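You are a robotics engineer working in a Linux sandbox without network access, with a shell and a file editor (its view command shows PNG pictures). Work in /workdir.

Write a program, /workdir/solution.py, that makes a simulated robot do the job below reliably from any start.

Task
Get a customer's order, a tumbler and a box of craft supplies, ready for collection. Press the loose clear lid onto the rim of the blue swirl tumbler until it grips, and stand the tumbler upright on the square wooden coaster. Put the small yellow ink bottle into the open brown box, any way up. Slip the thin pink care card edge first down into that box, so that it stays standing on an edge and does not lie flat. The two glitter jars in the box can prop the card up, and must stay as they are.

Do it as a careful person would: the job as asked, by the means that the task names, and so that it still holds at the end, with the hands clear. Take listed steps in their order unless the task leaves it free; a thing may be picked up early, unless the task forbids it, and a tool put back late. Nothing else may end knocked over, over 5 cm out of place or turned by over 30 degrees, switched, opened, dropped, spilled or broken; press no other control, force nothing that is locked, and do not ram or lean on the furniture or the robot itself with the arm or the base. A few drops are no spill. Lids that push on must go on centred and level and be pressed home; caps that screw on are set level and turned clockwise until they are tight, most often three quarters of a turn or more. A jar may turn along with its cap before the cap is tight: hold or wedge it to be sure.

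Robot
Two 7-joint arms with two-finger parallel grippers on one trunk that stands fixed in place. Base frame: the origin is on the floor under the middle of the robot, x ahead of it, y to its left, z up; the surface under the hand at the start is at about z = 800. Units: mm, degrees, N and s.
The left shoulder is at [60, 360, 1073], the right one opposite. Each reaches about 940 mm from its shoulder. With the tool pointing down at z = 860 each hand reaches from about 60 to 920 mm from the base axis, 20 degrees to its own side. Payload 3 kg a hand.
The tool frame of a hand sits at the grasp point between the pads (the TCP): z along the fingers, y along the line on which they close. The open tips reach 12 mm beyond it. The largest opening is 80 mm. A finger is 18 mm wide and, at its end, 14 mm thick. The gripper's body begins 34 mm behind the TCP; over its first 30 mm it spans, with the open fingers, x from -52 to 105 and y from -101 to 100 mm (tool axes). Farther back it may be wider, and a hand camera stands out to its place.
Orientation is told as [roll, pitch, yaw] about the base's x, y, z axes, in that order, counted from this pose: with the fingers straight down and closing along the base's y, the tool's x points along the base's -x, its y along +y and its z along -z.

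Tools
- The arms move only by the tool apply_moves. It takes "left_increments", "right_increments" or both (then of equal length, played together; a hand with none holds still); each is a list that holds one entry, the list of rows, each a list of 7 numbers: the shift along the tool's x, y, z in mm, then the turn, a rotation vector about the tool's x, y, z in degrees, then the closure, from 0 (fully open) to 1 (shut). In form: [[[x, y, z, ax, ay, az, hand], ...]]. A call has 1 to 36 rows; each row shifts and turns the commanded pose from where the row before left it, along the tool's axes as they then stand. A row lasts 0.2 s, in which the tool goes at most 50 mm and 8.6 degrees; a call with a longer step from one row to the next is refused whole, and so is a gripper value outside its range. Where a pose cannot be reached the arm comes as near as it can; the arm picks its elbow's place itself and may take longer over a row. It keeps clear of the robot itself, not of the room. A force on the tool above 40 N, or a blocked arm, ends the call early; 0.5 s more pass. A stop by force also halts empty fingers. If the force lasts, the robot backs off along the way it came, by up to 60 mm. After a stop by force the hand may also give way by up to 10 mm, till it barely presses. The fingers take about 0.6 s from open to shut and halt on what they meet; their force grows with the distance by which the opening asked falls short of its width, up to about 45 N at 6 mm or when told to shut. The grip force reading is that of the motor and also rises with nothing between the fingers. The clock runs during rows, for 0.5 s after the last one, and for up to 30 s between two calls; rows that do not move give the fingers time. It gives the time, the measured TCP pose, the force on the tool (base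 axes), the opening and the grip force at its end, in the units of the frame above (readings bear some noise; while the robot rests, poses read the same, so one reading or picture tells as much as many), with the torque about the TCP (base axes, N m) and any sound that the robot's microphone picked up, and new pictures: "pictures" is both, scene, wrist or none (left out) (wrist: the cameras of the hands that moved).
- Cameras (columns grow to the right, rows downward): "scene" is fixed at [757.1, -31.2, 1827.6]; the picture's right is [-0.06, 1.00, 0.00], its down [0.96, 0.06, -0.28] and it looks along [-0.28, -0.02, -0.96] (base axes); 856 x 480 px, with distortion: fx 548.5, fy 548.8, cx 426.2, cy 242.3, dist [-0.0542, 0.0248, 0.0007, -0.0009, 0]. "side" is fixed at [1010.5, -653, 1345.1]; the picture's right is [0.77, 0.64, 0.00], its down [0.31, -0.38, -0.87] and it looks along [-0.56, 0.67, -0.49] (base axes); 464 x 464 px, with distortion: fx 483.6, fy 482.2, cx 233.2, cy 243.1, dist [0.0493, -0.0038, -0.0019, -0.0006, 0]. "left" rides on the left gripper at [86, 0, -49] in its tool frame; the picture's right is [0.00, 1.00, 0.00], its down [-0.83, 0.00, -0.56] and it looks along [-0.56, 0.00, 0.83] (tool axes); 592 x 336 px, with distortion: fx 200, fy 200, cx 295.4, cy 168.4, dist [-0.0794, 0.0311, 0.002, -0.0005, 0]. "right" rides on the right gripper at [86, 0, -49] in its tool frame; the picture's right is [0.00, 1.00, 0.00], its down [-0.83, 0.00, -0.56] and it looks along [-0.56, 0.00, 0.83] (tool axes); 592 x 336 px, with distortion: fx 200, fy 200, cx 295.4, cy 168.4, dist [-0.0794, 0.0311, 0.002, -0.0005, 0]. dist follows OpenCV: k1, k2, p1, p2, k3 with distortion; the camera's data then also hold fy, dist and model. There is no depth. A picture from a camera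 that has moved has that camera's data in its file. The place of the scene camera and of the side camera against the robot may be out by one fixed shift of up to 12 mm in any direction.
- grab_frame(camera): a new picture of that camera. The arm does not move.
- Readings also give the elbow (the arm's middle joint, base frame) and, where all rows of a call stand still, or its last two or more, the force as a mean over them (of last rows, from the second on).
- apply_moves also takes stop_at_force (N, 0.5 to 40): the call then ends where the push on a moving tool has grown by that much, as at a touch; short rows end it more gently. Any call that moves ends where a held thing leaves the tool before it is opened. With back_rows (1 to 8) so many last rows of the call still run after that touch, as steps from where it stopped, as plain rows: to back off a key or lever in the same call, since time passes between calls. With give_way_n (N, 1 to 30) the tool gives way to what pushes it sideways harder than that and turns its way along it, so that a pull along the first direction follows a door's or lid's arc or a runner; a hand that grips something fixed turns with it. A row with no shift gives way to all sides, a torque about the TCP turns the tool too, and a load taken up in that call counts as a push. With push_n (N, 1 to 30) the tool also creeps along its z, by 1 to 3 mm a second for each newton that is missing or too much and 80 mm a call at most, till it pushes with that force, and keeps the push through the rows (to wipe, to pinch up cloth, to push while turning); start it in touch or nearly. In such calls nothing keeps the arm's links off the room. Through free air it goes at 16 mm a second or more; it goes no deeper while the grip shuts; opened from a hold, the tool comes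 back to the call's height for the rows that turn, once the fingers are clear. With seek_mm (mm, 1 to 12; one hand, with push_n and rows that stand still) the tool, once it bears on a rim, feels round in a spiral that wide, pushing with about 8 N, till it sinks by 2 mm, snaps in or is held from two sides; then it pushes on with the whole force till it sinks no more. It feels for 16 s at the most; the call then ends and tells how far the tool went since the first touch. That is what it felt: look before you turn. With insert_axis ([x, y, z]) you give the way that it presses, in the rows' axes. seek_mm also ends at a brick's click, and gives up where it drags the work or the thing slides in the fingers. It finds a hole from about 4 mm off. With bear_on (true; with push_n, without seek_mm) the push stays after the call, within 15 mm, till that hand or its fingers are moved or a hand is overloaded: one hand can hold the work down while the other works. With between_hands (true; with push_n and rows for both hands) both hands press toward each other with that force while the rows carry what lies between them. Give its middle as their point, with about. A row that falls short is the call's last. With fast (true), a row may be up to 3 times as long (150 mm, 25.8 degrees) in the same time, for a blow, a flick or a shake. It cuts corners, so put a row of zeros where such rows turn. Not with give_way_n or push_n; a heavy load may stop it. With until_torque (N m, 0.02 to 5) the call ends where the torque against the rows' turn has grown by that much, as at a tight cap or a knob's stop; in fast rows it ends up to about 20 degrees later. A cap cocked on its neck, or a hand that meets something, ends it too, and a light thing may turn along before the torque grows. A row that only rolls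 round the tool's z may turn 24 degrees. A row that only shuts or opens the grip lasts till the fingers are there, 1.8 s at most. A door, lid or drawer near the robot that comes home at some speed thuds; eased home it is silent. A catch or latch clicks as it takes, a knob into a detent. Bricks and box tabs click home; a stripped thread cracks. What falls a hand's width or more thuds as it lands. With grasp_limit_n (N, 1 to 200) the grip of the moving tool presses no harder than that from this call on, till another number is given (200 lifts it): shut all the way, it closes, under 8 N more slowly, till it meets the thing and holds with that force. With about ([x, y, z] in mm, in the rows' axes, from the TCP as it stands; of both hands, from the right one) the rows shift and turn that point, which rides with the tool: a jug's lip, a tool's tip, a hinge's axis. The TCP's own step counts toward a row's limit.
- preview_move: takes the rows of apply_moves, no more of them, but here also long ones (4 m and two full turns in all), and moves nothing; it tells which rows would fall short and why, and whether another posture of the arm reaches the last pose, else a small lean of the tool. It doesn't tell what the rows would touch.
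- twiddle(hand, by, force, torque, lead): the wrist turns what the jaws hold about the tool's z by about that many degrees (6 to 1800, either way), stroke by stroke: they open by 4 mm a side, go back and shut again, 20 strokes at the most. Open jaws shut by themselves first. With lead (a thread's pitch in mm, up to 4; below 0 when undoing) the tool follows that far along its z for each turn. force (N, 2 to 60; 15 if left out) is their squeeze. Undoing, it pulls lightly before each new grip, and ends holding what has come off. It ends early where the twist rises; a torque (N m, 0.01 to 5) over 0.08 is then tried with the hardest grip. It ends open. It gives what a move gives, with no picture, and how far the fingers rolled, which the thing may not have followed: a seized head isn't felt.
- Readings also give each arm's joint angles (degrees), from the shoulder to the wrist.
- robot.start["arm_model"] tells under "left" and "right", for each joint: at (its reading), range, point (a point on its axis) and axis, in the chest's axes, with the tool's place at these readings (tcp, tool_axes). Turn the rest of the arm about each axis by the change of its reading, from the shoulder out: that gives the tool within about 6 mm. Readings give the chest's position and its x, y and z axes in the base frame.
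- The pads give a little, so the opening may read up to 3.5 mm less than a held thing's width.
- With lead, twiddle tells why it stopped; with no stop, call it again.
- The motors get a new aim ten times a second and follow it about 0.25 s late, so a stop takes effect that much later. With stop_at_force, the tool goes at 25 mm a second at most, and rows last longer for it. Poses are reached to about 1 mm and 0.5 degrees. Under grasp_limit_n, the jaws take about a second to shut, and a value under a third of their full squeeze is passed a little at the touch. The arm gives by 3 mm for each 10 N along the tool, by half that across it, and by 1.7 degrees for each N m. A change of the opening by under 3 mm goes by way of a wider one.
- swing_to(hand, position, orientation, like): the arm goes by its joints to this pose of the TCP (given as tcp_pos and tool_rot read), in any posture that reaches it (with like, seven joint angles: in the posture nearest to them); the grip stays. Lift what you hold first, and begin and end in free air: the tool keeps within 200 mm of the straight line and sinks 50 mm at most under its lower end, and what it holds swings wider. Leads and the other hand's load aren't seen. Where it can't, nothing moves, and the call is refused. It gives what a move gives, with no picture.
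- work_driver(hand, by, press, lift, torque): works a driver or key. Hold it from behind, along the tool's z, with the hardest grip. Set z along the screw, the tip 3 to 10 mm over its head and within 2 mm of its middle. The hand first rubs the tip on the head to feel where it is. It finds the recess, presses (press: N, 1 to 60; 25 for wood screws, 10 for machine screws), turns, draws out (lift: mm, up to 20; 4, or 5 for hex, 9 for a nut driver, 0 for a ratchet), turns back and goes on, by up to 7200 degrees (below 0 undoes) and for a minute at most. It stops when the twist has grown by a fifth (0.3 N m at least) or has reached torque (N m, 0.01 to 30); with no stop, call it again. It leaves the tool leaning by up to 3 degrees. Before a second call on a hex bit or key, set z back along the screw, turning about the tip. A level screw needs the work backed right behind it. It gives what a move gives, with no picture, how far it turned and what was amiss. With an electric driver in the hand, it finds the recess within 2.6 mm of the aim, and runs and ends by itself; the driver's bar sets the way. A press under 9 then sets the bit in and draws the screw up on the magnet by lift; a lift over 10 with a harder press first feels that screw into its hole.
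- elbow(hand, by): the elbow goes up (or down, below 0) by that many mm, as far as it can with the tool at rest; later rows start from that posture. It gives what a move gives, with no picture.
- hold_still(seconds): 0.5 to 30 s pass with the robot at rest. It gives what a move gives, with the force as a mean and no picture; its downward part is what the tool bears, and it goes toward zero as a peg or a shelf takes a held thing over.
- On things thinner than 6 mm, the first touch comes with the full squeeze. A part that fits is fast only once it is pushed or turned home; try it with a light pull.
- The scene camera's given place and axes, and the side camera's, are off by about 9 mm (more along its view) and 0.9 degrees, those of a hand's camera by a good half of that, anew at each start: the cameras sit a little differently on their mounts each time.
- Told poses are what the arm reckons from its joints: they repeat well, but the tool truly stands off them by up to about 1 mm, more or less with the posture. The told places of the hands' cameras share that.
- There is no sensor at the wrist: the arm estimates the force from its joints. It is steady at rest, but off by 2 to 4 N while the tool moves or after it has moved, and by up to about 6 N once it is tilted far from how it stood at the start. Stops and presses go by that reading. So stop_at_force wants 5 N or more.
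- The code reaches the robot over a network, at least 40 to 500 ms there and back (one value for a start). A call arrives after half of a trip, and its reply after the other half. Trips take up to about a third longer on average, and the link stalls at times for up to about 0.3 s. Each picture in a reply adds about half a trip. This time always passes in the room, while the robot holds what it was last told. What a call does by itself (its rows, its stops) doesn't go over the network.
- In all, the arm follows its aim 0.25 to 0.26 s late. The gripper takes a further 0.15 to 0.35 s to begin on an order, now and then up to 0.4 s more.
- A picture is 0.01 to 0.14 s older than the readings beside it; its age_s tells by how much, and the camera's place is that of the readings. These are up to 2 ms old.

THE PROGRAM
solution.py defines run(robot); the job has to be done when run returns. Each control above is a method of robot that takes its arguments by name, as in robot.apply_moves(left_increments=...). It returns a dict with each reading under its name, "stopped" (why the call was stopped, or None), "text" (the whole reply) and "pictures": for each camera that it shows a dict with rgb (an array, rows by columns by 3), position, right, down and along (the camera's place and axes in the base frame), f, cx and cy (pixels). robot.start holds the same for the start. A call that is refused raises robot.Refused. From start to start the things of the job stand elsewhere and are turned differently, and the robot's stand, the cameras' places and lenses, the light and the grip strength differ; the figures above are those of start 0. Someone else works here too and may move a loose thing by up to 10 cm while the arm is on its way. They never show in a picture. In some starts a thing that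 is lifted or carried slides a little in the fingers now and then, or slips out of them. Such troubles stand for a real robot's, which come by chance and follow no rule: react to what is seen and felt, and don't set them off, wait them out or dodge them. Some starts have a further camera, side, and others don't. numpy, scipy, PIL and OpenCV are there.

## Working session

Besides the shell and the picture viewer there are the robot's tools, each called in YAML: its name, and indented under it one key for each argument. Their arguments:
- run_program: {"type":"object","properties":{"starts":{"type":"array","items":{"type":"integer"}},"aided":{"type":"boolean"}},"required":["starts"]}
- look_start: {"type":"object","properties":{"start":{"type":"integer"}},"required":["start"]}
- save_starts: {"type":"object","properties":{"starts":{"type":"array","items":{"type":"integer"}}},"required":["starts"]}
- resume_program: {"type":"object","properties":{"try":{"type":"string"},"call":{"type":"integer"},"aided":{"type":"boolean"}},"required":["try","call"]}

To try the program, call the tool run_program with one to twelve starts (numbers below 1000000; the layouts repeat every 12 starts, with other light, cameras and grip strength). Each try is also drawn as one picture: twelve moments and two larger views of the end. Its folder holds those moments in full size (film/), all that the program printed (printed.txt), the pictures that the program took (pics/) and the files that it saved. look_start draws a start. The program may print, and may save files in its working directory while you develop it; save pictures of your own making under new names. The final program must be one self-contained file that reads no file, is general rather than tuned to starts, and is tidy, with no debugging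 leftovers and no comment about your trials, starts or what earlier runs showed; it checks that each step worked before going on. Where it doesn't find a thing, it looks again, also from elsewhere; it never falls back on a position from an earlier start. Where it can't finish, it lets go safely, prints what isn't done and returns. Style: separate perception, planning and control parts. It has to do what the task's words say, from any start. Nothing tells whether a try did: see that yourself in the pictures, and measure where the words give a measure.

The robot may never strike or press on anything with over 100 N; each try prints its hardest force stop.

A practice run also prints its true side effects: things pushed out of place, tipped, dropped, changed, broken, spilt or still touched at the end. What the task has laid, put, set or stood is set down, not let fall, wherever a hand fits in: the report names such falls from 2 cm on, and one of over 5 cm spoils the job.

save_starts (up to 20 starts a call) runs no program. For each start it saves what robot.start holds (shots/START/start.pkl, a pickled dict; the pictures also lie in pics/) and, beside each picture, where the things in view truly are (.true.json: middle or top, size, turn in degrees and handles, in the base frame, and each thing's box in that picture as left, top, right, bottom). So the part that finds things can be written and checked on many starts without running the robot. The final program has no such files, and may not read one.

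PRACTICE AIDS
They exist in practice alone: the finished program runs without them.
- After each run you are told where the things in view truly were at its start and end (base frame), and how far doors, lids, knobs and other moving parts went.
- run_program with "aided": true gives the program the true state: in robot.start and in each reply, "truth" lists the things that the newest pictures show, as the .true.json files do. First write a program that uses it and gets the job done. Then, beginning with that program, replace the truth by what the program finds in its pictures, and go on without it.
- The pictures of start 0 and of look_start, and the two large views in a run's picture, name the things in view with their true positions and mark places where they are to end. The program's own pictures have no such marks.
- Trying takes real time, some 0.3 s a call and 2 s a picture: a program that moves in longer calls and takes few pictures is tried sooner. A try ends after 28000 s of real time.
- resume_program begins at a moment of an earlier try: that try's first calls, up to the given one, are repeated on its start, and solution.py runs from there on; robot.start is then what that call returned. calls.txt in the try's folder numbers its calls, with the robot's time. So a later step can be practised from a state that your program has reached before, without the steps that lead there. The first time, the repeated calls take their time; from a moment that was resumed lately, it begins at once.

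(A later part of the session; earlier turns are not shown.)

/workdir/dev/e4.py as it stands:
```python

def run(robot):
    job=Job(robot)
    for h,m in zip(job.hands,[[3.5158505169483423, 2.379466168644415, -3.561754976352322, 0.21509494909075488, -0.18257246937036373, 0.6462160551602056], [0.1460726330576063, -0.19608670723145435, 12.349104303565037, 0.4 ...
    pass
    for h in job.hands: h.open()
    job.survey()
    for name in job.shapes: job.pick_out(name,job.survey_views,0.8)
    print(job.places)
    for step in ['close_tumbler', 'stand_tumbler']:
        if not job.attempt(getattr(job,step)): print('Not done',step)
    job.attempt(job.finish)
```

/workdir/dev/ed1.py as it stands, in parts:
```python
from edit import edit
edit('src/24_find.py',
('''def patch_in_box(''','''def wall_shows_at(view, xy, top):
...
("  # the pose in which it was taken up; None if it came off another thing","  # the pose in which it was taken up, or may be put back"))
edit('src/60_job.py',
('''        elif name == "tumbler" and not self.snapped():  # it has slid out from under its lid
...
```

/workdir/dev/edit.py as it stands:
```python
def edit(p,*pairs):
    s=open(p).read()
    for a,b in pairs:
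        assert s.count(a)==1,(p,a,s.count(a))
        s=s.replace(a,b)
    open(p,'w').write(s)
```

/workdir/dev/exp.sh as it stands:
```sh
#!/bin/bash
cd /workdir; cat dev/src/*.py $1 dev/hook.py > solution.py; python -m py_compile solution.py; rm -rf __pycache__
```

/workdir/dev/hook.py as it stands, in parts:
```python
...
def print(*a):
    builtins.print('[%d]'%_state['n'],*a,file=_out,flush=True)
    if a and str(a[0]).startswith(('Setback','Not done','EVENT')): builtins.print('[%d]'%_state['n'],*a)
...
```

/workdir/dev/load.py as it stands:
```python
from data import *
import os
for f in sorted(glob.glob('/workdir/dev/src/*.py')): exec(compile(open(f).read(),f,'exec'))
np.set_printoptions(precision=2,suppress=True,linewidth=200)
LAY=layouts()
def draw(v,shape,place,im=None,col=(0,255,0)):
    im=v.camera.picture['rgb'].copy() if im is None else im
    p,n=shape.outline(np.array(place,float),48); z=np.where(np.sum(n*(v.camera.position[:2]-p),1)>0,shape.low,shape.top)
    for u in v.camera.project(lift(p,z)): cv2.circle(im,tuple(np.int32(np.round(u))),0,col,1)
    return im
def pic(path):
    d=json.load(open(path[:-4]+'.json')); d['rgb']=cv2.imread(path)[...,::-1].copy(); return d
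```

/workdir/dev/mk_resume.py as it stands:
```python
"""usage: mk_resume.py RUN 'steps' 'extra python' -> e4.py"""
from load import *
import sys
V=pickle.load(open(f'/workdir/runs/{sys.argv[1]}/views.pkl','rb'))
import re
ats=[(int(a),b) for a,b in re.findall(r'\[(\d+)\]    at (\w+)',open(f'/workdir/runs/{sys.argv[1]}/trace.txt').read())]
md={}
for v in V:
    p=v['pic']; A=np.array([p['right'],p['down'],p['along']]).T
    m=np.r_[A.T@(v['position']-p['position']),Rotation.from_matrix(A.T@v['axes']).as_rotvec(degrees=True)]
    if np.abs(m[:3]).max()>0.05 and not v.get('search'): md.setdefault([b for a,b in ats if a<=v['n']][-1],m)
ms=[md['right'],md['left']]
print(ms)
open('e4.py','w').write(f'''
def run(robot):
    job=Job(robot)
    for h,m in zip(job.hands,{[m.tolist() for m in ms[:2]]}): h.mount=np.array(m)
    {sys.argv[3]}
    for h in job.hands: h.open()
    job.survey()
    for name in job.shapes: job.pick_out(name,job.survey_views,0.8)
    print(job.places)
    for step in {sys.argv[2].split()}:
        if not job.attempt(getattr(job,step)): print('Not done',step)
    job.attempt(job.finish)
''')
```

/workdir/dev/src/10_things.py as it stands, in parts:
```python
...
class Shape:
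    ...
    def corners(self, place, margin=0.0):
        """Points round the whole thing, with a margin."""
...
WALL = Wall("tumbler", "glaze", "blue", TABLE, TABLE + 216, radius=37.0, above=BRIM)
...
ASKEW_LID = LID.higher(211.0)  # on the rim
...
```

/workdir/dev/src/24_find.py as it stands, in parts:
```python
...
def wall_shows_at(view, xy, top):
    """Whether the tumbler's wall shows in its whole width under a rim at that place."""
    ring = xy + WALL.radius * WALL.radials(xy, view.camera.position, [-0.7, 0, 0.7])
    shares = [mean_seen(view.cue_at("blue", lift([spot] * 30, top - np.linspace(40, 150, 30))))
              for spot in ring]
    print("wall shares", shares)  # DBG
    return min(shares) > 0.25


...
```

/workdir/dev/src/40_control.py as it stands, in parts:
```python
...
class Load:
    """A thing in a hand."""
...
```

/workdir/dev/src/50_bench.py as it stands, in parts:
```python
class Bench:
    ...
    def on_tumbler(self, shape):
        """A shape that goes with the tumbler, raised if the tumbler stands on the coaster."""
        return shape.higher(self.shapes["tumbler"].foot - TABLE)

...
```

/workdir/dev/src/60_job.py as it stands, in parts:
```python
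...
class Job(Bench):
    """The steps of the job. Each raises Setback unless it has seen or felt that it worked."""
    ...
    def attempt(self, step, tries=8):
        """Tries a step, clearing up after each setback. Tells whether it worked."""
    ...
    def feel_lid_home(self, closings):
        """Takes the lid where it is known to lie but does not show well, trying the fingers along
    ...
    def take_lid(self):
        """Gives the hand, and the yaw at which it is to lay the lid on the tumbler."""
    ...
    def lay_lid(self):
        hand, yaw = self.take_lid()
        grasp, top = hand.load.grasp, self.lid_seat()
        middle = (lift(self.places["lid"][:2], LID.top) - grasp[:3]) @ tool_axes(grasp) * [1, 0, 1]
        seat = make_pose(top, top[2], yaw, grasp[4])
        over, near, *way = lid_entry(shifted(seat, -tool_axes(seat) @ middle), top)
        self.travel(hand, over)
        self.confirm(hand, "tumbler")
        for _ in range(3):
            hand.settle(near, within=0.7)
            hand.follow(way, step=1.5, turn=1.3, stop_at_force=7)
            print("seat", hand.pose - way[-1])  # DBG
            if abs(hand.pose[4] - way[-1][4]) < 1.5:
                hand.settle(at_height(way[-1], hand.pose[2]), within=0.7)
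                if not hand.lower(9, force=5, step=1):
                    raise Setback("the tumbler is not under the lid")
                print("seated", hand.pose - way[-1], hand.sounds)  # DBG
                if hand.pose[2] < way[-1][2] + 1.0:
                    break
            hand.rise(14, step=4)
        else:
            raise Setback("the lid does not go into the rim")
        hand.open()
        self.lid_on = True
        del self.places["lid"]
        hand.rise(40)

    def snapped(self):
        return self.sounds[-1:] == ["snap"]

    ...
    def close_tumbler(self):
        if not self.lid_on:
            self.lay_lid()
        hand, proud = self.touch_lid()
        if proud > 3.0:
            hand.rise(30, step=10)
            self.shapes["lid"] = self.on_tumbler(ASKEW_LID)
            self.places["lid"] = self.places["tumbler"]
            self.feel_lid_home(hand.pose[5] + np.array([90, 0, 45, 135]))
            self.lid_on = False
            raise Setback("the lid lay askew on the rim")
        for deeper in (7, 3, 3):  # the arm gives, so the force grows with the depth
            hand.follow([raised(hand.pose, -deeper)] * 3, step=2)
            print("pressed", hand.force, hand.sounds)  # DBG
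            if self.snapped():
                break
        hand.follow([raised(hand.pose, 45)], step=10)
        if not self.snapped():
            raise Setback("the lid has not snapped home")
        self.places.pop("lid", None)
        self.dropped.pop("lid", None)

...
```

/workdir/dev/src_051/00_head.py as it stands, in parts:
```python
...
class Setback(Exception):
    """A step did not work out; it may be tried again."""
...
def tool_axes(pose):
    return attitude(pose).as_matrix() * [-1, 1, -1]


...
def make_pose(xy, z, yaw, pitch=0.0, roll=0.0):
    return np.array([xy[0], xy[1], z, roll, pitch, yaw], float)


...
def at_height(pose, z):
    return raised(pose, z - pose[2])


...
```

```bash
cd /workdir/dev; python mk_resume.py 052_start2004 'close_tumbler stand_tumbler' "pass" && ./exp.sh dev/e4.py; sed -n 1,75p ../runs/069_start2004/trace.txt | cut -c1-200; sed -n 40,60p ../runs/042_start105/trace.txt | cut -c1-200
```

```text
[array([ 3.52,  2.38, -3.56,  0.22, -0.18,  0.65]), array([ 0.15, -0.2 , 12.35,  0.42,  0.04, -0.06])]
[9] {'tumbler': array([ 589.9, -223. ,    0. ]), 'lid': array([ 570. , -116.1,    0. ]), 'coaster': array([ 700.1, -255.3,   -1.9]), 'box': array([752.1,   3.8, -89.9]), 'bottle': array([671.2, 235. ,
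[10]    at left [ 698.5    4.9 1035.6    0.3  -20.     0.2] [ 17.  27.  16.  93. -24.  46.  45.]
[12]    see box brown 888.0 (array([750.3,  -0.4, -89.6]), 'q 0.95', 'err', array([ 0.3, -0.4]))
[15]    at right [ 569.3 -115.1 1065.3    0.1    0.2   -0. ] [-12.   4.  39. 115.  -3.  62.  28.]
[17]    see lid smoky 815.0 (array([ 589.9, -100.9,   -0. ]), 'q 0.91', 'err', array([-0.1, -0.9]))
[18]    at right [ 590.4 -223.4 1127.3    0.2    0.2   -0. ] [-18.  -2.  32. 112.   2.  70.  13.]
[20]    see tumbler black 1017.0 (array([ 590.5, -220.7,    0. ]), 'q 0.93', 'err', array([-0.5, -0.7]))
[21]    at right [ 588.7 -218.7 1073.     0.1   20.4  135.2] [ -12.   -5.   31.  126.  -20.   51. -104.]
[23]    see tumbler black 1017.0 (array([ 590.3, -220.6,    0. ]), 'q 1.00', 'err', array([-0.7, -0.6]))
[24]    at right [588.4 -99.  948.   -0.   20.1 134.9] [ -7.  18.  39. 119. -43.  49. -75.]
[26]    see lid smoky 815.0 (array([ 587.6, -100.8,   -0. ]), 'q 0.80', 'err', array([-2.4, -0.8]))
[30]    refit lid [ 0.2  0.5 -0. ] q 0.72 shown 1.00 borne 0.72 err [-2.2 -0.4]
[40]       true lid [ 588. -101.  808.  -90.    0.]  in right [-0.5 -0.4 10. ] w 73.6
[42]       true lid [ 588. -102.  827.  -90.    0.]  in right [-0.2 -0.2 10.9] w 73.6
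[43]       true lid [ 551. -130.  807.  -92.    0.] 
[43]        apply_moves stopped: stopped in row 7 (right hand): the held thing left the tool; the commanded pose is now the measured one heard: None
[43] EVENT None stopped in row 7 (right hand): the held thing left the tool; the commanded pose is now the measured one
[43] Setback: the lid has slipped out of the hand.
[46]    at right [ 695.    -0.8 1039.    -0.2  -19.9    0.4] [ 13.  27.  22.  93. -27.  48.  47.]
[48]    see box brown 888.0 (array([749.6,  -1.5, -90.3]), 'q 1.00', 'err', array([-0.4, -1.5]))
[55]    pick lid 3 ('smoky', 815.0, array([ 551., -133.,   -0.])) true [ 551. -130.  807.  -92.    0.]
[56]    at right [ 551.1 -133.2 1065.    -0.1    0.    -0.1] [  4.  -1.  21. 120.   0.  60.  25.]
[58]    see lid smoky 815.0 (array([ 551.2, -131.2,   -0. ]), 'q 0.97', 'err', array([ 0.2, -1.2]))
[61]    at left [ 549.6 -130.   951.7   -0.2  -10.   -45. ] [ 26.  29.  21. 101. -15.  42.   9.]
[63]    see lid smoky 815.0 (array([ 551.5, -129.9,   -0. ]), 'q 0.94', 'err', array([0.5, 0.1]))
[75]       true lid [ 552. -129.  808.  -93.    0.]  in left [ 1.4  0.6 12.1] w 73.3
[77]       true lid [ 552. -130.  827.  -93.    0.]  in left [ 0.7  0.3 12.7] w 73.3
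[78]       true lid [ 587. -100.  833.  -93.    0.]  in left [ 1.8  0.3 12.9] w 73.3
[78]    at left [586.4 -99.9 846.    0.1 -10.2 -44.9] [ 26.  40.  16. 100. -17.  32.   7.]
[79]       true lid [ 587. -100.  808.  -93.    0.]  in left [ 1.8  0.3 11.9] w 73.3
[79]        apply_moves stopped: stopped in row 11 (left hand): the force on the tool changed by as much as was asked; the commanded pose now lies on the row's line, as far along as the tool got heard
[84]    at right [ 589.  -222.3 1126.8    0.1    0.     0. ] [ -0.  -2.  15. 113.   1.  69.  14.]
[86]    see tumbler black 1017.0 (array([ 590.4, -220.7,    0. ]), 'q 0.94', 'err', array([-0.6, -0.7]))
[87]    at right [ 589.8 -219.7 1073.6    0.1   10.1  135.2] [   2.   -2.   14.  122.  -10.   56. -113.]
[89]    see tumbler black 1017.0 (array([ 590.1, -220.3,    0. ]), 'q 1.00', 'err', array([-0.9, -0.3]))
[90]    at right [586.4 -99.1 947.7  -0.1  10.  134.9] [ 10.  15.  19. 120. -20.  45. -92.]
[92]    see lid smoky 815.0 (array([ 586.6, -100.8,   -0.1]), 'q 0.79', 'err', array([-0.4, -0.8]))
[97]    refit lid [ 0.2 -0.4  0. ] q 0.93 shown 1.00 borne 0.93 err [-0.2 -1.2]
[113]       true lid [ 587. -101.  827.  -93.    0.]  in right [ 0.1 -0.4  9.5] w 73.3
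[114]       true lid [ 594. -223. 1054.  -94.   13.]  in right [ 0.6 -0.   9.7] w 73.3
[114]    at right [ 590.9 -219.9 1062.7    0.    23.1  135. ] [  3.  -4.  16. 127. -27.  49. -99.]
[116]    refit tumbler [0. 0. 0.] q 0.00 shown 0.00 borne 0.00 err [-0.9 -0.3]
[117]       true lid [ 594. -223. 1040.  -94.   13.]  in right [ 0.2 -0.6  9.2] w 73.3
[118]       true lid [ 589. -219. 1022.  -93.    0.]  in right [ 0.4 -0.7  9.9] w 73.3
[119]       true lid [ 591. -220. 1022.  -93.    0.]  in right [ 0.5 -0.3  9.3] w 73.3
[119] seat [ 0.   0.6 -0.4  0.   0.2  0.1]
[121]       true lid [ 591. -220. 1020.  -93.    0.]  in right [-0.  -0.5  8.9] w 73.3
[121]        apply_moves stopped: stopped in row 6 (right hand): the force on the tool changed by as much as was asked; the commanded pose now lies on the row's line, as far along as the tool got hear
[121] seated [ 0.3  0.  -2.7 -0.1  0.3  0.1] []
[122]       true lid [ 591. -220. 1018.  -93.    0.]  in right [-0.4 -0.5 10.9] w 80.0
[124]    at right [ 590.4 -219.6 1071.8    0.     0.   134.7] [   2.    0.   13.  118.   -0.   62. -120.]
[127]        apply_moves stopped: stopped in row 13 (right hand): the force on the tool changed by as much as was asked; the commanded pose now lies on the row's line, as far along as the tool got hea
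[127] press height 0.10000000000013642 []
[128]       true lid [ 591. -220. 1016.  -93.    0.]  in right [-0.  -0.4 20.4] w 0.0
[128]        apply_moves stopped: None heard: snap
[128] pressed [ 2.6  0.2 13.2] ['snap']
[130]    at right [ 509.8 -220.6 1071.5    0.2    0.     0. ] [ -3. -14.  19. 133.   5.  60.  13.]
[132]    see tumbler glaze 1016.0 (array([ 590.7, -221.3,    0. ]), 'q 0.78', 'err', array([-0.3, -1.3]))
[132] tumbler off the coaster's middle 114.5465755071451
[133]    at right [ 701.3 -255.3 1062.6    0.    -0.1    0.2] [-4. 19. 16. 96. -6. 66. 12.]
[135]    see coaster wood 812.0 (array([ 717.4, -239.6,   -2.9]), 'q 1.00', 'err', array([-1.6, -1.6]))
[136]    at right [ 653.5 -230.  1131.4    0.    -0.2    0.1] [-4.  9. 17. 99. -3. 73. 14.]
[138] way free True
[139]    at right [ 511.2 -219.9 1070.9   -0.3    0.3   -0.3] [ -2. -13.  18. 132.   4.  60.  14.]
[141]    see tumbler glaze 1016.0 (array([ 590.7, -221.1,    0. ]), 'q 0.79', 'err', array([-0.3, -1.1]))
[147]       true tumbler [ 591. -221.  936.  148.    0.]  in right [ -1.    0.1 102.5] w 73.0
[147]       true lid [ 591. -221. 1044.  -93.    0.]  in right [-0.6  0.3 -5.5] w 73.0
[147]        apply_moves stopped: None heard: pop
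[147] EVENT pop None
[147] Setback: the tumbler has slipped out of the hand.
[148]       true tumbler [ 591. -221.  978.  148.    0.]  in right [ -0.4   0.7 103.1] w 73.0
[148]       true lid [ 592. -222. 1086.  -93.    0.]  in right [-0.9 -0.1 -4.9] w 73.0
[148] Setback: no way to reach the place was found.
[149] Setback: no way to reach the place was found.
[150] Setback: no way to reach the place was found.
[86] press height 0.7999999999999545 snap
[87] pressed [-0.6 -0.9 15.9] snap
[89]    at right [ 480.  -326.2 1071.3    0.1   -0.1    0.3] [-16. -23.  19. 142.   9.  61.  -3.]
[91]    see tumbler glaze 1016.0 (array([ 561.2, -328. ,    0. ]), 'q 0.64', 'err', array([ 1.2, -2. ]))
[91] tumbler off the coaster's middle 154.06198782911352
[92]    at right [ 475.2 -200.8  972.9    0.1   -0.1   -0.3] [-12. -11.  34. 145.   9.  44.  15.]
[94]    see coaster wood 812.0 (array([ 478.2, -193.4,   58.2]), 'q 1.00', 'err', array([ 0.2, -1.4]))
[95]    at right [ 520.5 -261.2 1131.7   -0.2    0.1   -0.1] [-14. -17.  24. 126.   7.  70.   6.]
[97] way free True
[98]    at right [ 480.8 -327.7 1069.9    0.2    0.    -0. ] [-17. -23.  20. 141.   9.  61.  -3.]
[100]    see tumbler glaze 1016.0 (array([ 561.4, -327.9,    0. ]), 'q 0.60', 'err', array([ 1.4, -1.9]))
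[103]       true lid [ 559. -328. 1018. -100.    0.]  in right [  3.1   0.  -18. ] w 73.3
[105]       true tumbler [ 559. -330.  908.  160.    0.] 
[105]       true lid [ 559. -328. 1028. -103.    0.]  in right [ 2.3  0.3 12.2] w 72.3
[105]        apply_moves stopped: None heard: pop
[105] EVENT pop None
[106]       true lid [ 476. -193. 1023. -103.    2.]  in right [ 2.4  0.2 14.1] w 72.0
[108]    refit coaster [ 0.4 -0.1  0.1] q 1.00 shown 0.59 borne 1.00 err [ 0.6 -1.5]
[109]       true lid [ 476. -193.  990. -103.    2.]  in right [ 2.3  0.2 14.2] w 72.0
[109] stand height -7.7999999999999545
[109] Setback: the tumbler did not come to stand on the coaster.
```

resume_program:
  try: "051_start2004"
  call: 45

```text
start 2004: the program ran to its end; ended at 214 s after 94 calls; force stops 0; side effects: none; picture: runs/070_start2004/film.png
truly, at the start (base frame, mm): blue swirl tumbler middle [591.0, -220.0, 908.0], turned 148.0 degrees; wooden coaster middle [719.0, -238.0, 806.0], turned -3.0 degrees; yellow ink bottle middle [670.0, 240.0, 843.0], turned 0.0 degrees; packing box middle [750.0, 0.0, 844.0], turned -90.0 degrees; care card middle [620.0, -3.0, 801.0], turned -179.0 degrees; gift carton top [750.0, 0.0, 804.0], turned -90.0 degrees; ink bottle cap middle [670.0, 240.0, 873.0], turned 0.0 degrees; ink bottle cap middle [811.0, -351.0, 873.0], turned -71.0 degrees; ink bottle cap middle [815.0, -296.0, 873.0], turned -86.0 degrees; ink bottle cap middle [811.0, -408.0, 873.0], turned -70.0 degrees; lid middle [750.0, 45.0, 887.0], turned -90.0 degrees; ink bottle cap middle [813.0, -469.0, 873.0], turned -89.0 degrees; teal ink bottle middle [811.0, -351.0, 843.0], turned -71.0 degrees; white ink bottle middle [815.0, -296.0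, 843.0], turned -86.0 degrees; blue ink bottle middle [811.0, -408.0, 843.0], turned -70.0 degrees; tumbler lid middle [590.0, -100.0, 807.0], turned -90.0 degrees
truly, at the end (base frame, mm): blue swirl tumbler middle [715.0, -239.0, 920.0], turned 148.0 degrees; wooden coaster middle [719.0, -238.0, 806.0], turned -3.0 degrees; yellow ink bottle middle [670.0, 240.0, 843.0], turned 0.0 degrees; packing box middle [750.0, 0.0, 844.0], turned -90.0 degrees; care card middle [620.0, -3.0, 801.0], turned -179.0 degrees; gift carton top [750.0, 0.0, 804.0], turned -90.0 degrees; tumbler lid middle [716.0, -239.0, 1030.0], turned -90.0 degrees
```

```bash
cd /workdir; cut -c1-190 runs/070_start2004/trace.txt | tail -50; head -5 runs/070_start2004/calls.txt; sed -n 185,196p runs/069_start2004/calls.txt | cut -c1-150
```

```text
[9] {'tumbler': array([ 589.8, -223. ,    0. ]), 'lid': array([ 570. , -116.2,    0. ]), 'coaster': array([ 700.1, -255.3,   -1.9]), 'box': array([751.6,   4.1,  90.2]), 'bottle': array([671
[10]    at left [ 698.7    5.1 1036.5    0.3  -19.9    0.2] [ 17.  26.  16.  93. -24.  47.  45.]
[12]    see box brown 888.0 (array([750.1,  -0.2,  90.4]), 'q 0.95', 'err', None)
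[15]    at right [ 569.5 -114.8 1064.4    0.1    0.1   -0. ] [-12.   4.  39. 115.  -3.  61.  28.]
[17]    see lid smoky 815.0 (array([ 589.6, -101.4,   -0. ]), 'q 0.92', 'err', None)
[18]    at right [ 590.4 -223.3 1127.7   -0.     0.1    0.1] [-18.  -2.  32. 112.   1.  70.  13.]
[20]    see tumbler black 1017.0 (array([ 590.1, -220.7,    0. ]), 'q 0.95', 'err', None)
[21]    at right [ 587.5 -218.7 1073.7   -0.1   20.2  135.1] [ -12.   -5.   31.  126.  -20.   50. -104.]
[23]    see tumbler black 1017.0 (array([ 590.4, -220.6,    0. ]), 'q 1.00', 'err', None)
[24]    at right [588.1 -98.6 948.8   0.2  19.9 135. ] [ -7.  18.  39. 119. -42.  49. -76.]
[26]    see lid smoky 815.0 (array([587.5, -99.7,  -0. ]), 'q 0.79', 'err', None)
[30]    refit lid [ 1.6 -0.9 -0. ] q 0.77 shown 1.00 borne 0.77 err None
[45]    at right [ 590.3 -220.9 1061.3    0.2   33.4  135.3] [-16.  -5.  36. 130. -39.  46. -89.]
[47]    refit tumbler [0. 0. 0.] q 0.00 shown 0.00 borne 0.00 err None
[50] seat [ 0.7 -0.1 -0.3  0.1  0.   0.1]
[54]        apply_moves stopped: stopped in row 8 (right hand): the force on the tool changed by as much as was asked; the commanded pose now lies on the row's line, as far along as the tool
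[54] seated [ 0.3  0.6 -3.9  0.1  0.   0.1] []
[57]    at right [ 590.1 -220.3 1072.3   -0.1   -0.1  134.9] [ -15.    0.   29.  118.    0.   62. -120.]
[60]        apply_moves stopped: stopped in row 13 (right hand): the force on the tool changed by as much as was asked; the commanded pose now lies on the row's line, as far along as the too
[60] press height 0.20000000000004547 ['snap']
[61] pressed [ 2.  -1.8 14.6] ['snap']
[63]    at right [ 510.4 -221.3 1071.4    0.     0.2    0.2] [-21. -16.  36. 133.  11.  61.   8.]
[65]    see tumbler glaze 1016.0 (array([ 590.6, -221. ,    0. ]), 'q 0.78', 'err', None)
[65] tumbler off the coaster's middle 114.71230830794967
[66]    at right [ 700.3 -255.2 1061.7   -0.3    0.1    0.2] [-19.  21.  33.  95. -13.  67.  17.]
[68]    see coaster wood 812.0 (array([ 717. , -239.6,   -2.8]), 'q 1.00', 'err', None)
[69]    at right [ 653.9 -229.7 1131.9   -0.1   -0.1   -0.3] [-20.  10.  35.  99.  -6.  73.  17.]
[71] way free True
[72]    at right [ 510.2 -220.9 1070.2    0.2    0.2   -0. ] [-23. -16.  38. 133.  12.  61.   8.]
[74]    see tumbler glaze 1016.0 (array([ 590.7, -221.1,    0. ]), 'q 0.78', 'err', None)
[82]    refit coaster [0.3 0.1 0. ] q 0.87 shown 0.48 borne 1.00 err None
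[83]        apply_moves stopped: stopped in row 12 (right hand): the force on the tool changed by as much as was asked; the commanded pose now lies on the row's line, as far along as the too
[85] stand height -0.7000000000000455 base [-1.5  0. ]
[91]    see tumbler glaze 1028.0 (array([ 715. , -239.5,    0. ]), 'q 0.72', 'err', None)
[91] tumbler off the coaster's middle 1.997643571300062
[94] END {}
1 1.3 s apply_moves
2 3.8 s apply_moves
3 4.7 s apply_moves
4 6.9 s apply_moves
5 7.1 s grab_frame
185 289.7 s apply_moves
186 289.9 s grab_frame
187 292.7 s apply_moves
188 293.6 s apply_moves
189 296.4 s apply_moves
190 297.7 s apply_moves
191 298.8 s apply_moves
192 300.5 s apply_moves
193 301.8 s apply_moves
194 302.9 s apply_moves
195 304.0 s apply_moves
196 305.0 s apply_moves
```

```bash
cd /workdir/dev; cat > e5.py <<'EOF'

def run(robot):
    job=Job(robot)
    for h,m in zip(job.hands,[[ 3.52,  2.38, -3.56,  0.22, -0.18,  0.65],[ 0.15, -0.2 , 12.35,  0.42,  0.04, -0.06]]): h.mount=np.array(m)
    job.places={'tumbler':np.array([590.7,-221.1,0]),'coaster':np.array([717.4,-239.6,-2.9]),'box':np.array([749.6,-1.5,-90.3]),'bottle':np.array([671.,235,0]),'card':np.array([620.,0,0])}
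    job.shapes['tumbler']=WALL; job.lid_on=True; job.sounds+=['snap','pop']
    job.homes={'lid':np.array([589.,-100]),'tumbler':np.array([590.7,-221.1])}
    h=job.hands[0]; h.opening=0.0
    g=at_height(h.pose,1000.)
    h.load=Load('tumbler',g,(WALL.corners(job.places['tumbler'],1)-g[:3])@tool_axes(g))
    job.upset=True
    for step in ['stand_tumbler']:
        if not job.attempt(getattr(job,step)): print('Not done',step)
    job.attempt(job.finish)
EOF
./exp.sh dev/e5.py; python - <<'EOF'
import subprocess
subprocess.run("cp e4.py /tmp/e4.bak; python mk_resume.py 042_start105 'stand_tumbler' pass",shell=True)
EOF
head -12 ../runs/042_start105/trace.txt | cut -c1-200; grep "see lid" ../runs/042_start105/trace.txt | head -2;  grep "see box" ../runs/042_start105/trace.txt | head -2
```

```text
[array([ 3.3 ,  1.07,  1.91,  0.04, -0.2 ,  0.13]), array([-2.39,  3.57, -3.79, -0.28,  0.05,  0.18])]
[9]    pick bottle 3 False true [570. 290. 843.   0.   0.]
[10]    at right [ 553.2 -316.1 1159.6    0.     0.     0. ] [  1. -12.   4. 119.   1.  73.   4.]
[12]    see tumbler black 1017.0 (array([ 558.9, -329.7,    0. ]), 'q 0.94', 'err', array([-1.1, -3.7]))
[13]    at right [ 557.9 -329.8 1059.9   -0.1    0.3  -45.1] [ -3.  -7.   6. 129.   1.  59.  48.]
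[15]    see tumbler black 1017.0 (array([ 557.6, -328.3,    0. ]), 'q 0.93', 'err', array([-2.4, -2.3]))
[16]    at right [ 557.6 -328.2 1059.9   -0.1    0.1   59.9] [  4.  -8.  -0. 129.  -0.  58. -56.]
[18]    see tumbler black 1017.0 (array([ 562.4, -329.4,    0. ]), 'q 1.00', 'err', array([ 2.4, -3.4]))
[19]    at right [ 562.5 -328.8 1060.7   -0.1    0.   165.3] [  11.   -7.   -7.  128.   -1.   59. -161.]
[21]    see tumbler black 1017.0 (array([ 562. , -324.6,    0. ]), 'q 1.00', 'err', array([2. , 1.4]))
[24]    at left [ 467.5  173.3 1060.1    0.1    0.1   -0. ] [ 19. -16.   5. 138.   2.  58.  23.]
[26]    see card pink 802.0 (array([467.5, 181.9,  86.9]), 'q 1.00', 'err', array([-4.5,  1.9]))
[27]    at left [467.4 182.4 960.2  -0.1   0.2  45.1] [ 13.  -8.  10. 146.   2.  42.  67.]
[44]    see lid smoky 815.0 (array([491.1, -51.3,   0. ]), 'q 0.72', 'err', array([ 1.1, -1.3]))
[53]    see lid smoky 815.0 (array([491.2, -51.5,   0. ]), 'q 0.76', 'err', array([ 1.2, -1.5]))
[38]    see box brown 888.0 (array([648.7,  50.3,  90. ]), 'q 1.00', 'err', array([-1.3,  0.3]))
[260]    see box brown 888.0 (array([649. ,  50.2,  89.9]), 'q 1.00', 'err', array([-1. ,  0.2]))
```

resume_program:
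  try: "069_start2004"
  call: 192
  aided: true

```text
start 2004: the program ran to its end; ended at 467 s after 101 calls; force stops 0; side effects: none; picture: runs/071_start2004/film.png
truly, at the start (base frame, mm): blue swirl tumbler middle [591.0, -220.0, 908.0], turned 148.0 degrees; wooden coaster middle [719.0, -238.0, 806.0], turned -3.0 degrees; yellow ink bottle middle [670.0, 240.0, 843.0], turned 0.0 degrees; packing box middle [750.0, 0.0, 844.0], turned -90.0 degrees; care card middle [620.0, -3.0, 801.0], turned -179.0 degrees; gift carton top [750.0, 0.0, 804.0], turned -90.0 degrees; ink bottle cap middle [670.0, 240.0, 873.0], turned 0.0 degrees; ink bottle cap middle [811.0, -351.0, 873.0], turned -71.0 degrees; ink bottle cap middle [815.0, -296.0, 873.0], turned -86.0 degrees; ink bottle cap middle [811.0, -408.0, 873.0], turned -70.0 degrees; lid middle [750.0, 45.0, 887.0], turned -90.0 degrees; ink bottle cap middle [813.0, -469.0, 873.0], turned -89.0 degrees; teal ink bottle middle [811.0, -351.0, 843.0], turned -71.0 degrees; white ink bottle middle [815.0, -296.0, 843.0], turned -86.0 degrees; blue ink bottle middle [811.0, -408.0, 843.0], turned -70.0 degrees; tumbler lid middle [590.0, -100.0, 807.0], turned -90.0 degrees
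truly, at the end (base frame, mm): blue swirl tumbler middle [592.0, -219.0, 908.0], turned 147.0 degrees; wooden coaster middle [719.0, -238.0, 806.0], turned -3.0 degrees; yellow ink bottle middle [670.0, 240.0, 843.0], turned 0.0 degrees; packing box middle [750.0, 0.0, 844.0], turned -90.0 degrees; care card middle [620.0, -3.0, 801.0], turned -179.0 degrees; gift carton top [750.0, 0.0, 804.0], turned -90.0 degrees; tumbler lid middle [592.0, -219.0, 1016.0], turned -97.0 degrees
[27] Setback: the lid has not snapped home.
[37] Setback: the lid has not snapped home.
[47] Setback: the lid has not snapped home.
[57] Setback: the lid has not snapped home.
[67] Setback: the lid has not snapped home.
[77] Setback: the lid has not snapped home.
[87] Setback: the lid has not snapped home.
[97] Setback: the lid has not snapped home.
[97] Not done stand_tumbler
```

```bash
cd /workdir; cut -c1-220 runs/071_start2004/trace.txt | head -60; grep -n -i "pop\|snap" runs/071_start2004/printed.txt | head
```

```text
[2] wall shares [0.3004724085330963, 0.8684882521629333, 0.5200037360191345]
[3]       true tumbler [ 591. -220.  909.  147.    0.]  in right [-0.1  0.6 89.5] w 73.1
[3]       true lid [ 592. -221. 1017.  -97.    0.]  in right [  0.6  -0.  -18.5] w 73.1
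[3]        apply_moves stopped: stopped in row 16 (right hand): the force on the tool changed by as much as was asked; the commanded pose now lies on the row's line, as far along as the tool got heard: None
[4]       true lid [ 591. -220. 1016.  -97.    0.]  in right [  1.6   2.1 -17.4] w 80.0
[13]    pick tumbler 3 False true [ 591. -220.  908.  147.    0.]
[14]    at right [ 593.3 -162.7 1099.2    0.     0.1   -0.2] [  2.   3.  19. 111.  -1.  66.  21.]
[16]    pick tumbler 4 False true [ 591. -220.  908.  147.    0.]
[17]    at right [ 592.  -282.1 1100.3    0.1    0.1   -0.2] [ -4.  -3.  12. 118.   1.  65.   8.]
[19]    pick tumbler 5 ('glaze', 1016.0, array([ 591.4, -223. ,   -0. ])) true [ 591. -220.  908.  147.    0.]
[20]    at right [ 591.1 -222.7 1072.9    0.     0.1   -0.2] [ -1.   0.  16. 118.  -0.  62.  15.]
[23]        apply_moves stopped: stopped in row 14 (right hand): the force on the tool changed by as much as was asked; the commanded pose now lies on the row's line, as far along as the tool got heard: None
[23] press height -1.2000000000000455 ['snap', 'pop']
[24] pressed [ 0.8 -0.6 13.1] ['snap', 'pop']
[25] pressed [ 0.2 -1.5 18.3] ['snap', 'pop']
[26] pressed [-1.8 -0.7 23.5] ['snap', 'pop']
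[27] Setback: the lid has not snapped home.
[30]    at right [ 591.9 -223.8 1072.2   -0.    -0.1   -0.2] [ -1.   0.  15. 118.  -0.  62.  15.]
[33]        apply_moves stopped: stopped in row 14 (right hand): the force on the tool changed by as much as was asked; the commanded pose now lies on the row's line, as far along as the tool got heard: None
[33] press height -1.0 ['snap', 'pop']
[34] pressed [ 0.8 -0.2 13.9] ['snap', 'pop']
[35] pressed [ 0.8 -0.4 19. ] ['snap', 'pop']
[36] pressed [-2.6 -1.8 23.2] ['snap', 'pop']
[37] Setback: the lid has not snapped home.
[40]    at right [ 591.6 -222.6 1071.8   -0.1    0.    -0.2] [  0.   0.  14. 118.  -0.  62.  15.]
[43]        apply_moves stopped: stopped in row 14 (right hand): the force on the tool changed by as much as was asked; the commanded pose now lies on the row's line, as far along as the tool got heard: None
[43] press height -1.0 ['snap', 'pop']
[44] pressed [ 1.  -1.4 11.6] ['snap', 'pop']
[45] pressed [ 0.9 -2.3 18.2] ['snap', 'pop']
[46] pressed [-2.2 -1.7 23.3] ['snap', 'pop']
[47]       true lid [ 591. -220. 1016.  -97.    0.]  in right [ 0.7  3.2 52.9] w 0.0
[47] Setback: the lid has not snapped home.
[50]    at right [ 590.9 -222.9 1072.1   -0.1    0.4    0.3] [  0.   0.  14. 118.  -0.  62.  14.]
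[53]        apply_moves stopped: stopped in row 13 (right hand): the force on the tool changed by as much as was asked; the commanded pose now lies on the row's line, as far along as the tool got heard: None
[53] press height -0.8999999999998636 ['snap', 'pop']
[54] pressed [ 1.7 -1.3 13.1] ['snap', 'pop']
[55] pressed [ 0.4  0.3 18.9] ['snap', 'pop']
[56] pressed [-0.4 -0.7 24.5] ['snap', 'pop']
[57] Setback: the lid has not snapped home.
[60]    at right [ 591.  -223.1 1071.9   -0.1    0.1   -0.2] [  1.   0.  14. 118.  -0.  62.  15.]
[63]        apply_moves stopped: stopped in row 14 (right hand): the force on the tool changed by as much as was asked; the commanded pose now lies on the row's line, as far along as the tool got heard: None
[63] press height -1.099999999999909 ['snap', 'pop']
[64] pressed [ 1.6 -1.9 12.5] ['snap', 'pop']
[65] pressed [-1.1 -1.1 18.6] ['snap', 'pop']
[66] pressed [-3.3 -2.6 24. ] ['snap', 'pop']
[67] Setback: the lid has not snapped home.
[70]    at right [ 591.8 -222.7 1071.9   -0.1    0.2   -0.1] [  1.   0.  13. 118.  -0.  62.  15.]
[73]        apply_moves stopped: stopped in row 13 (right hand): the force on the tool changed by as much as was asked; the commanded pose now lies on the row's line, as far along as the tool got heard: None
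[73] press height -0.8999999999998636 ['snap', 'pop']
[74] pressed [ 0.2 -0.3 13.9] ['snap', 'pop']
[75] pressed [-0.5 -1.6 18.5] ['snap', 'pop']
[76] pressed [-2.  -1.2 24.2] ['snap', 'pop']
[77] Setback: the lid has not snapped home.
[80]    at right [ 591.  -223.2 1072.4   -0.1   -0.1   -0.2] [  2.   0.  13. 118.  -0.  62.  15.]
[83]        apply_moves stopped: stopped in row 13 (right hand): the force on the tool changed by as much as was asked; the commanded pose now lies on the row's line, as far along as the tool got heard: None
[83] press height -0.8999999999998636 ['snap', 'pop']
[84] pressed [ 2.7 -0.2 11.4] ['snap', 'pop']
[85] pressed [ 1.  -0.8 17.7] ['snap', 'pop']
[86] pressed [ 0.9 -1.9 23.1] ['snap', 'pop']
[87] Setback: the lid has not snapped home.
1:[27] Setback: the lid has not snapped home.
2:[37] Setback: the lid has not snapped home.
3:[47] Setback: the lid has not snapped home.
4:[57] Setback: the lid has not snapped home.
5:[67] Setback: the lid has not snapped home.
6:[77] Setback: the lid has not snapped home.
7:[87] Setback: the lid has not snapped home.
8:[97] Setback: the lid has not snapped home.
```

```bash
cd /workdir; cat runs/*/trace.txt | grep -o "heard: .*" | sort | uniq -c | sort -rn; grep -l "heard: pop" runs/*/trace.txt; for f in $(grep -l "heard: pop" runs/*/trace.txt); do echo == $f; grep -B6 -A6 "heard: pop" $f | cut -c1-170; done | head -150
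```

```text
    663 heard: None
     86 heard: snap
     29 heard: thud
      6 heard: pop
      4 heard: thud, thud
runs/019_start25/trace.txt
runs/042_start105/trace.txt
runs/043_start105/trace.txt
runs/044_start105/trace.txt
runs/045_start105/trace.txt
runs/069_start2004/trace.txt
== runs/019_start25/trace.txt
[50]    at right [ 442.    63.  1080.7    0.   -29.8    0. ] [  6.  -6.  45. 128. -30.  41.  72.]
[52]    see tumbler (array([522.4,  62. ,  -0. ]), 'q 0.72', 'err', array([-2.6, -0. ]))
[61]       true tumbler [525.  62. 928.  29.   0.]  in right [45.7 -0.4 91.4] w 72.6
[61]       true lid [ 525.   62. 1038.  -97.    0.]  in right [-8.6 -0.4 -4.3] w 72.6
[62]       true tumbler [526.  66. 908.  24.   0.] 
[62]       true lid [ 928. -269. 1140.  -97.    1.]  in right [-7.7  0.5 -4.1] w 72.3
[62]        apply_moves stopped: None heard: pop
[62]    at right [ 923.4 -269.5 1132.6   -0.3  -30.2    0. ] [ -4.  55.  28.  38. -30.  61.  14.]
[64]    see coaster None
[64] SETBACK stand_tumbler the coaster is not where it was thought to be
[64] END {'tumbler': array([526.,  66., 908.,  24.,   0.]), 'coaster': array([ 940., -269.,  806., -126.,    0.]), 'bottle': array([570., 290., 843.,   0.,   0.]), 'box':
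== runs/042_start105/trace.txt
[97] way free True
[98]    at right [ 480.8 -327.7 1069.9    0.2    0.    -0. ] [-17. -23.  20. 141.   9.  61.  -3.]
[100]    see tumbler glaze 1016.0 (array([ 561.4, -327.9,    0. ]), 'q 0.60', 'err', array([ 1.4, -1.9]))
[103]       true lid [ 559. -328. 1018. -100.    0.]  in right [  3.1   0.  -18. ] w 73.3
[105]       true tumbler [ 559. -330.  908.  160.    0.] 
[105]       true lid [ 559. -328. 1028. -103.    0.]  in right [ 2.3  0.3 12.2] w 72.3
[105]        apply_moves stopped: None heard: pop
[105] EVENT pop None
[106]       true lid [ 476. -193. 1023. -103.    2.]  in right [ 2.4  0.2 14.1] w 72.0
[108]    refit coaster [ 0.4 -0.1  0.1] q 1.00 shown 0.59 borne 1.00 err [ 0.6 -1.5]
[109]       true lid [ 476. -193.  990. -103.    2.]  in right [ 2.3  0.2 14.2] w 72.0
[109] stand height -7.7999999999999545
[109] Setback: the tumbler did not come to stand on the coaster.
== runs/043_start105/trace.txt
[0]        start stopped: None heard: pop
[0] EVENT pop None
[1]       true lid [ 559. -328. 1079. -103.    0.]  in right [ 2.4  0.  12.1] w 72.3
[2]       true lid [ 418. -449. 1185. -103.    2.]  in right [ 2.1  0.7 14.8] w 72.0
[3]       true lid [ 417. -450. 1187. -103.    2.]  in right [ 3.1 -0.3 12.8] w 72.0
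[7]    pick tumbler 3 False true [ 559. -330.  908.  160.    0.]
[8]       true lid [ 554. -403.  827.  164.   42.] 
== runs/044_start105/trace.txt
[0]        start stopped: None heard: pop
[0] EVENT pop None
[1]       true lid [ 558. -328. 1068. -103.    0.]  in right [ 3.2  0.5 11.4] w 72.3
[1] END {'tumbler': array([ 559., -330.,  908.,  160.,    0.]), 'coaster': array([ 478., -192.,  806., -122.,    0.]), 'bottle': array([570., 290., 843.,   0.,   0.]), 'b
== runs/045_start105/trace.txt
[0]        start stopped: None heard: pop
[0] EVENT pop None
[1]       true lid [ 558. -328. 1068. -103.    0.]  in right [ 3.2  0.5 11.4] w 72.3
[2]       true lid [ 487.  -50.  837. -103.    0.]  in right [ 3.3 -0.2 11.5] w 72.3
[2]    at right [490.3 -49.8 848.5  -0.1  -0.1  -0.1] [  2.  22.  32. 131. -22.  32.  52.]
[3]       true lid [ 488.  -50.  808. -103.    0.]  in right [ 3.3  0.4 11.5] w 72.3
[3]        apply_moves stopped: stopped in row 12 (right hand): the force on the tool changed by as much as was asked; the commanded pose now lies on the row's line, as f
== runs/069_start2004/trace.txt
[136]    at right [ 653.5 -230.  1131.4    0.    -0.2    0.1] [-4.  9. 17. 99. -3. 73. 14.]
[138] way free True
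[139]    at right [ 511.2 -219.9 1070.9   -0.3    0.3   -0.3] [ -2. -13.  18. 132.   4.  60.  14.]
[141]    see tumbler glaze 1016.0 (array([ 590.7, -221.1,    0. ]), 'q 0.79', 'err', array([-0.3, -1.1]))
[147]       true tumbler [ 591. -221.  936.  148.    0.]  in right [ -1.    0.1 102.5] w 73.0
[147]       true lid [ 591. -221. 1044.  -93.    0.]  in right [-0.6  0.3 -5.5] w 73.0
[147]        apply_moves stopped: None heard: pop
[147] EVENT pop None
[147] Setback: the tumbler has slipped out of the hand.
[148]       true tumbler [ 591. -221.  978.  148.    0.]  in right [ -0.4   0.7 103.1] w 73.0
[148]       true lid [ 592. -222. 1086.  -93.    0.]  in right [-0.9 -0.1 -4.9] w 73.0
[148] Setback: no way to reach the place was found.
[149] Setback: no way to reach the place was found.
```

```bash
cd /workdir/dev; cat > e5.py <<'EOF'

def run(robot):
    job=Job(robot)
    for h,m in zip(job.hands,[[ 3.52,  2.38, -3.56,  0.22, -0.18,  0.65],[ 0.15, -0.2 , 12.35,  0.42,  0.04, -0.06]]): h.mount=np.array(m)
    job.places={'tumbler':np.array([590.7,-221.1,0]),'coaster':np.array([717.4,-239.6,-2.9]),'box':np.array([749.6,-1.5,-90.3]),'bottle':np.array([671.,235,0]),'card':np.array([620.,0,0])}
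    job.shapes['tumbler']=WALL; job.lid_on=True; job.sounds+=['snap','pop']
    job.homes={'lid':np.array([589.,-100]),'tumbler':np.array([590.7,-221.1])}
    hand=job.hands[0]
    self=job
    self.shapes["lid"] = self.on_tumbler(ASKEW_LID)
    self.places["lid"] = self.places["tumbler"]
    self.feel_lid_home(hand.pose[5] + np.array([90, 0, 45, 135]))
    self.lid_on = False
    for step in ['close_tumbler','stand_tumbler']:
        if not job.attempt(getattr(job,step),2): print('Not done',step)
    job.attempt(job.finish)
EOF
./exp.sh dev/e5.py; sed -n 215,222p ../runs/071_start2004/calls.txt
```

```text
215 332.9 s apply_moves
216 334.8 s apply_moves
217 336.3 s apply_moves
218 337.8 s apply_moves
219 339.4 s apply_moves
220 340.8 s apply_moves
221 342.6 s apply_moves
222 344.2 s apply_moves
```

resume_program:
  try: "071_start2004"
  call: 219
  aided: true

```text
start 2004: the program crashed; ended at 369 s after 18 calls; force stops 1, the hardest at 40 N; side effects: done tumbler/cap is still touched; picture: runs/072_start2004/film.png
truly, at the start (base frame, mm): blue swirl tumbler middle [591.0, -220.0, 908.0], turned 148.0 degrees; wooden coaster middle [719.0, -238.0, 806.0], turned -3.0 degrees; yellow ink bottle middle [670.0, 240.0, 843.0], turned 0.0 degrees; packing box middle [750.0, 0.0, 844.0], turned -90.0 degrees; care card middle [620.0, -3.0, 801.0], turned -179.0 degrees; gift carton top [750.0, 0.0, 804.0], turned -90.0 degrees; ink bottle cap middle [670.0, 240.0, 873.0], turned 0.0 degrees; ink bottle cap middle [811.0, -351.0, 873.0], turned -71.0 degrees; ink bottle cap middle [815.0, -296.0, 873.0], turned -86.0 degrees; ink bottle cap middle [811.0, -408.0, 873.0], turned -70.0 degrees; lid middle [750.0, 45.0, 887.0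], turned -90.0 degrees; ink bottle cap middle [813.0, -469.0, 873.0], turned -89.0 degrees; teal ink bottle middle [811.0, -351.0, 843.0], turned -71.0 degrees; white ink bottle middle [815.0, -296.0, 843.0], turned -86.0 degrees; blue ink bottle middle [811.0, -408.0, 843.0], turned -70.0 degrees; tumbler lid middle [590.0, -100.0, 807.0], turned -90.0 degrees
truly, at the end (base frame, mm): blue swirl tumbler middle [592.0, -101.0, 909.0], turned 98.0 degrees; wooden coaster middle [719.0, -238.0, 806.0], turned -3.0 degrees; yellow ink bottle middle [670.0, 240.0, 843.0], turned 0.0 degrees; packing box middle [750.0, 0.0, 844.0], turned -90.0 degrees; care card middle [620.0, -3.0, 801.0], turned -179.0 degrees; gift carton top [750.0, 0.0, 804.0], turned -90.0 degrees; tumbler lid middle [593.0, -102.0, 1018.0], turned -146.0 degrees; lid middle [750.0, -45.0, 887.0], turned -90.0 degrees; glitter jar middle [750.0, -45.0, 847.0], turned -90.0 degrees; lid middle [750.0, 45.0, 887.0], turned -90.0 degrees; glitter jar middle [750.0, 45.0, 847.0], turned -90.0 degrees; ink bottle cap middle [815.0, -296.0, 873.0], turned -86.0 degrees; white ink bottle middle [815.0, -296.0, 843.0], turned -86.0 degrees; ink bottle cap middle [670.0, 240.0, 873.0], turned 0.0 degrees; ink bottle cap middle [811.0, -351.0, 873.0], turned -71.0 degrees; black tumbler middle [950.0, -15.0, 895.0], turned 90.0 degrees
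[18] EVENT pop stopped in row 11 (left hand): the force on the tool passed its limit at 40 N (the readings are from after the stop); the commanded pose is now the measured one
Traceback (most recent call last):
  File "solution.py", line 2231, in run
    try: _run(_Spy(robot))
         ~~~~^^^^^^^^^^^^^
  File "solution.py", line 2162, in run
    self.feel_lid_home(hand.pose[5] + np.array([90, 0, 45, 135]))
    ~~~~~~~~~~~~~~~~~~^^^^^^^^^^^^^^^^^^^^^^^^^^^^^^^^^^^^^^^^^^^
  File "solution.py", line 1785, in feel_lid_home
    return self.set_down(hand, home, LID)
           ~~~~~~~~~~~~~^^^^^^^^^^^^^^^^^
  File "solution.py", line 1697, in set_down
    self.travel(hand, raised(goal, 25))
    ~~~~~~~~~~~^^^^^^^^^^^^^^^^^^^^^^^^
  File "solution.py", line 2227, in _travel2
    _travel(self,hand,pose,*a,**k); print('   at',hand.side,hand.pose,hand.joints.round())
    ~~~~~~~^^^^^^^^^^^^^^^^^^^^^^^
  File "solution.py", line 1414, in travel
    hand.move(*route_over(hand.pose, pose, self.blocks(), hand.hang()))
    ~~~~~~~~~^^^^^^^^^^^^^^^^^^^^^^^^^^^^^^^^^^^^^^^^^^^^^^^^^^^^^^^^^^
  File "solution.py", line 1268, in move
    raise Setback(f"the {self.side} hand has met something")
<run_path>.Setback: the left hand has met something
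```

```bash
cd /workdir; cut -c1-200 runs/072_start2004/trace.txt | head -70
```

```text
[3]    at left [ 579.1 -221.5 1070.5    0.   -20.1    0. ] [ 33.  40.  28.  68. -37.  67.  66.]
[15]       true tumbler [ 594. -220.  908.  143.    0.]  in left [ 28.8   0.8 121. ] w 72.3
[15]       true lid [ 594. -221. 1017. -101.    0.]  in left [-8.6 -0.2 18.6] w 72.3
[17]       true tumbler [ 594. -220.  928.  143.    0.]  in left [ 28.7   1.3 120.9] w 72.3
[17]       true lid [ 594. -221. 1037. -101.    0.]  in left [-8.6  0.3 18.5] w 72.3
[18]       true tumbler [ 592. -101.  909.   98.    0.]  in left [ 30.8   0.  114.8] w 72.6
[18]       true lid [ 593. -102. 1018. -146.    0.]  in left [-9.4  0.4 13.4] w 72.6
[18]        apply_moves stopped: stopped in row 11 (left hand): the force on the tool passed its limit at 40 N (the readings are from after the stop); the commanded pose is now the measured one heard:
[18] EVENT pop stopped in row 11 (left hand): the force on the tool passed its limit at 40 N (the readings are from after the stop); the commanded pose is now the measured one
[18] END {'tumbler': array([ 592., -101.,  909.,   98.,    0.]), 'coaster': array([ 719., -238.,  806.,   -3.,    0.]), 'bottle': array([670., 240., 843.,   0.,   0.]), 'box': array([750.,   0., 844.,
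```

```bash
cd /workdir/dev; cat > /tmp/ed.py <<'EOF'
from edit import edit
edit('src/60_job.py',('''        if not self.snapped():
            raise Setback("the lid has not snapped home")
''','''        if "snap" not in self.sounds:
            raise Setback("the lid has not snapped home")
        self.sounds[:] = ["snap"]  # if it has only been eased since, it takes hold silently
'''),('''        hand, yaw = self.take_lid()
''','''        self.sounds.clear()
        hand, yaw = self.take_lid()
'''))
edit('src/24_find.py',('min(shares) > 0.25','min(shares) > 0.15'))
EOF
PYTHONPATH=. python /tmp/ed.py
cat > e5.py <<'EOF'

def run(robot):
    job=Job(robot)
    for h,m in zip(job.hands,[[ 3.52,  2.38, -3.56,  0.22, -0.18,  0.65],[ 0.15, -0.2 , 12.35,  0.42,  0.04, -0.06]]): h.mount=np.array(m)
    job.places={'tumbler':np.array([590.7,-221.1,0]),'coaster':np.array([717.4,-239.6,-2.9]),'box':np.array([749.6,-1.5,-90.3]),'bottle':np.array([671.,235,0]),'card':np.array([620.,0,0])}
    job.shapes['tumbler']=WALL; job.lid_on=True; job.sounds+=['snap','pop']
    job.homes={'lid':np.array([589.,-100]),'tumbler':np.array([590.7,-221.1])}
    h=job.hands[0]; h.opening=0.0
    g=at_height(h.pose,1000.)
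    h.load=Load('tumbler',g,(WALL.corners(job.places['tumbler'],1)-g[:3])@tool_axes(g))
    job.upset=True
    for step in ['stand_tumbler']:
        if not job.attempt(getattr(job,step)): print('Not done',step)
    job.attempt(job.finish)
EOF
cat > e6.py <<'EOF'

def run(robot):
    job=Job(robot)
    for h,m in zip(job.hands,[[ 3.3 ,  1.07,  1.91,  0.04, -0.2 ,  0.13],[-2.39,  3.57, -3.79, -0.28,  0.05,  0.18]]): h.mount=np.array(m)
    job.places={'tumbler':np.array([561.4,-327.9,0]),'coaster':np.array([478.2,-193.4,58.2]),'box':np.array([648.7,50.3,90]),'bottle':np.array([570.,290,0]),'card':np.array([470.,182,87])}
    job.shapes['tumbler']=WALL; job.lid_on=True; job.sounds+=['snap','pop']
    job.homes={'lid':np.array([491.,-51]),'tumbler':np.array([561.4,-327.9])}
    h=job.hands[0]; h.opening=0.0
    g=make_pose(job.places['tumbler'],1000.,0)
    h.load=Load('tumbler',g,(WALL.corners(job.places['tumbler'],1)-g[:3])@tool_axes(g))
    job.upset=True
    for step in ['stand_tumbler']:
        if not job.attempt(getattr(job,step)): print('Not done',step)
    job.attempt(job.finish)
EOF
./exp.sh dev/e5.py
```

```text
(no output)
```

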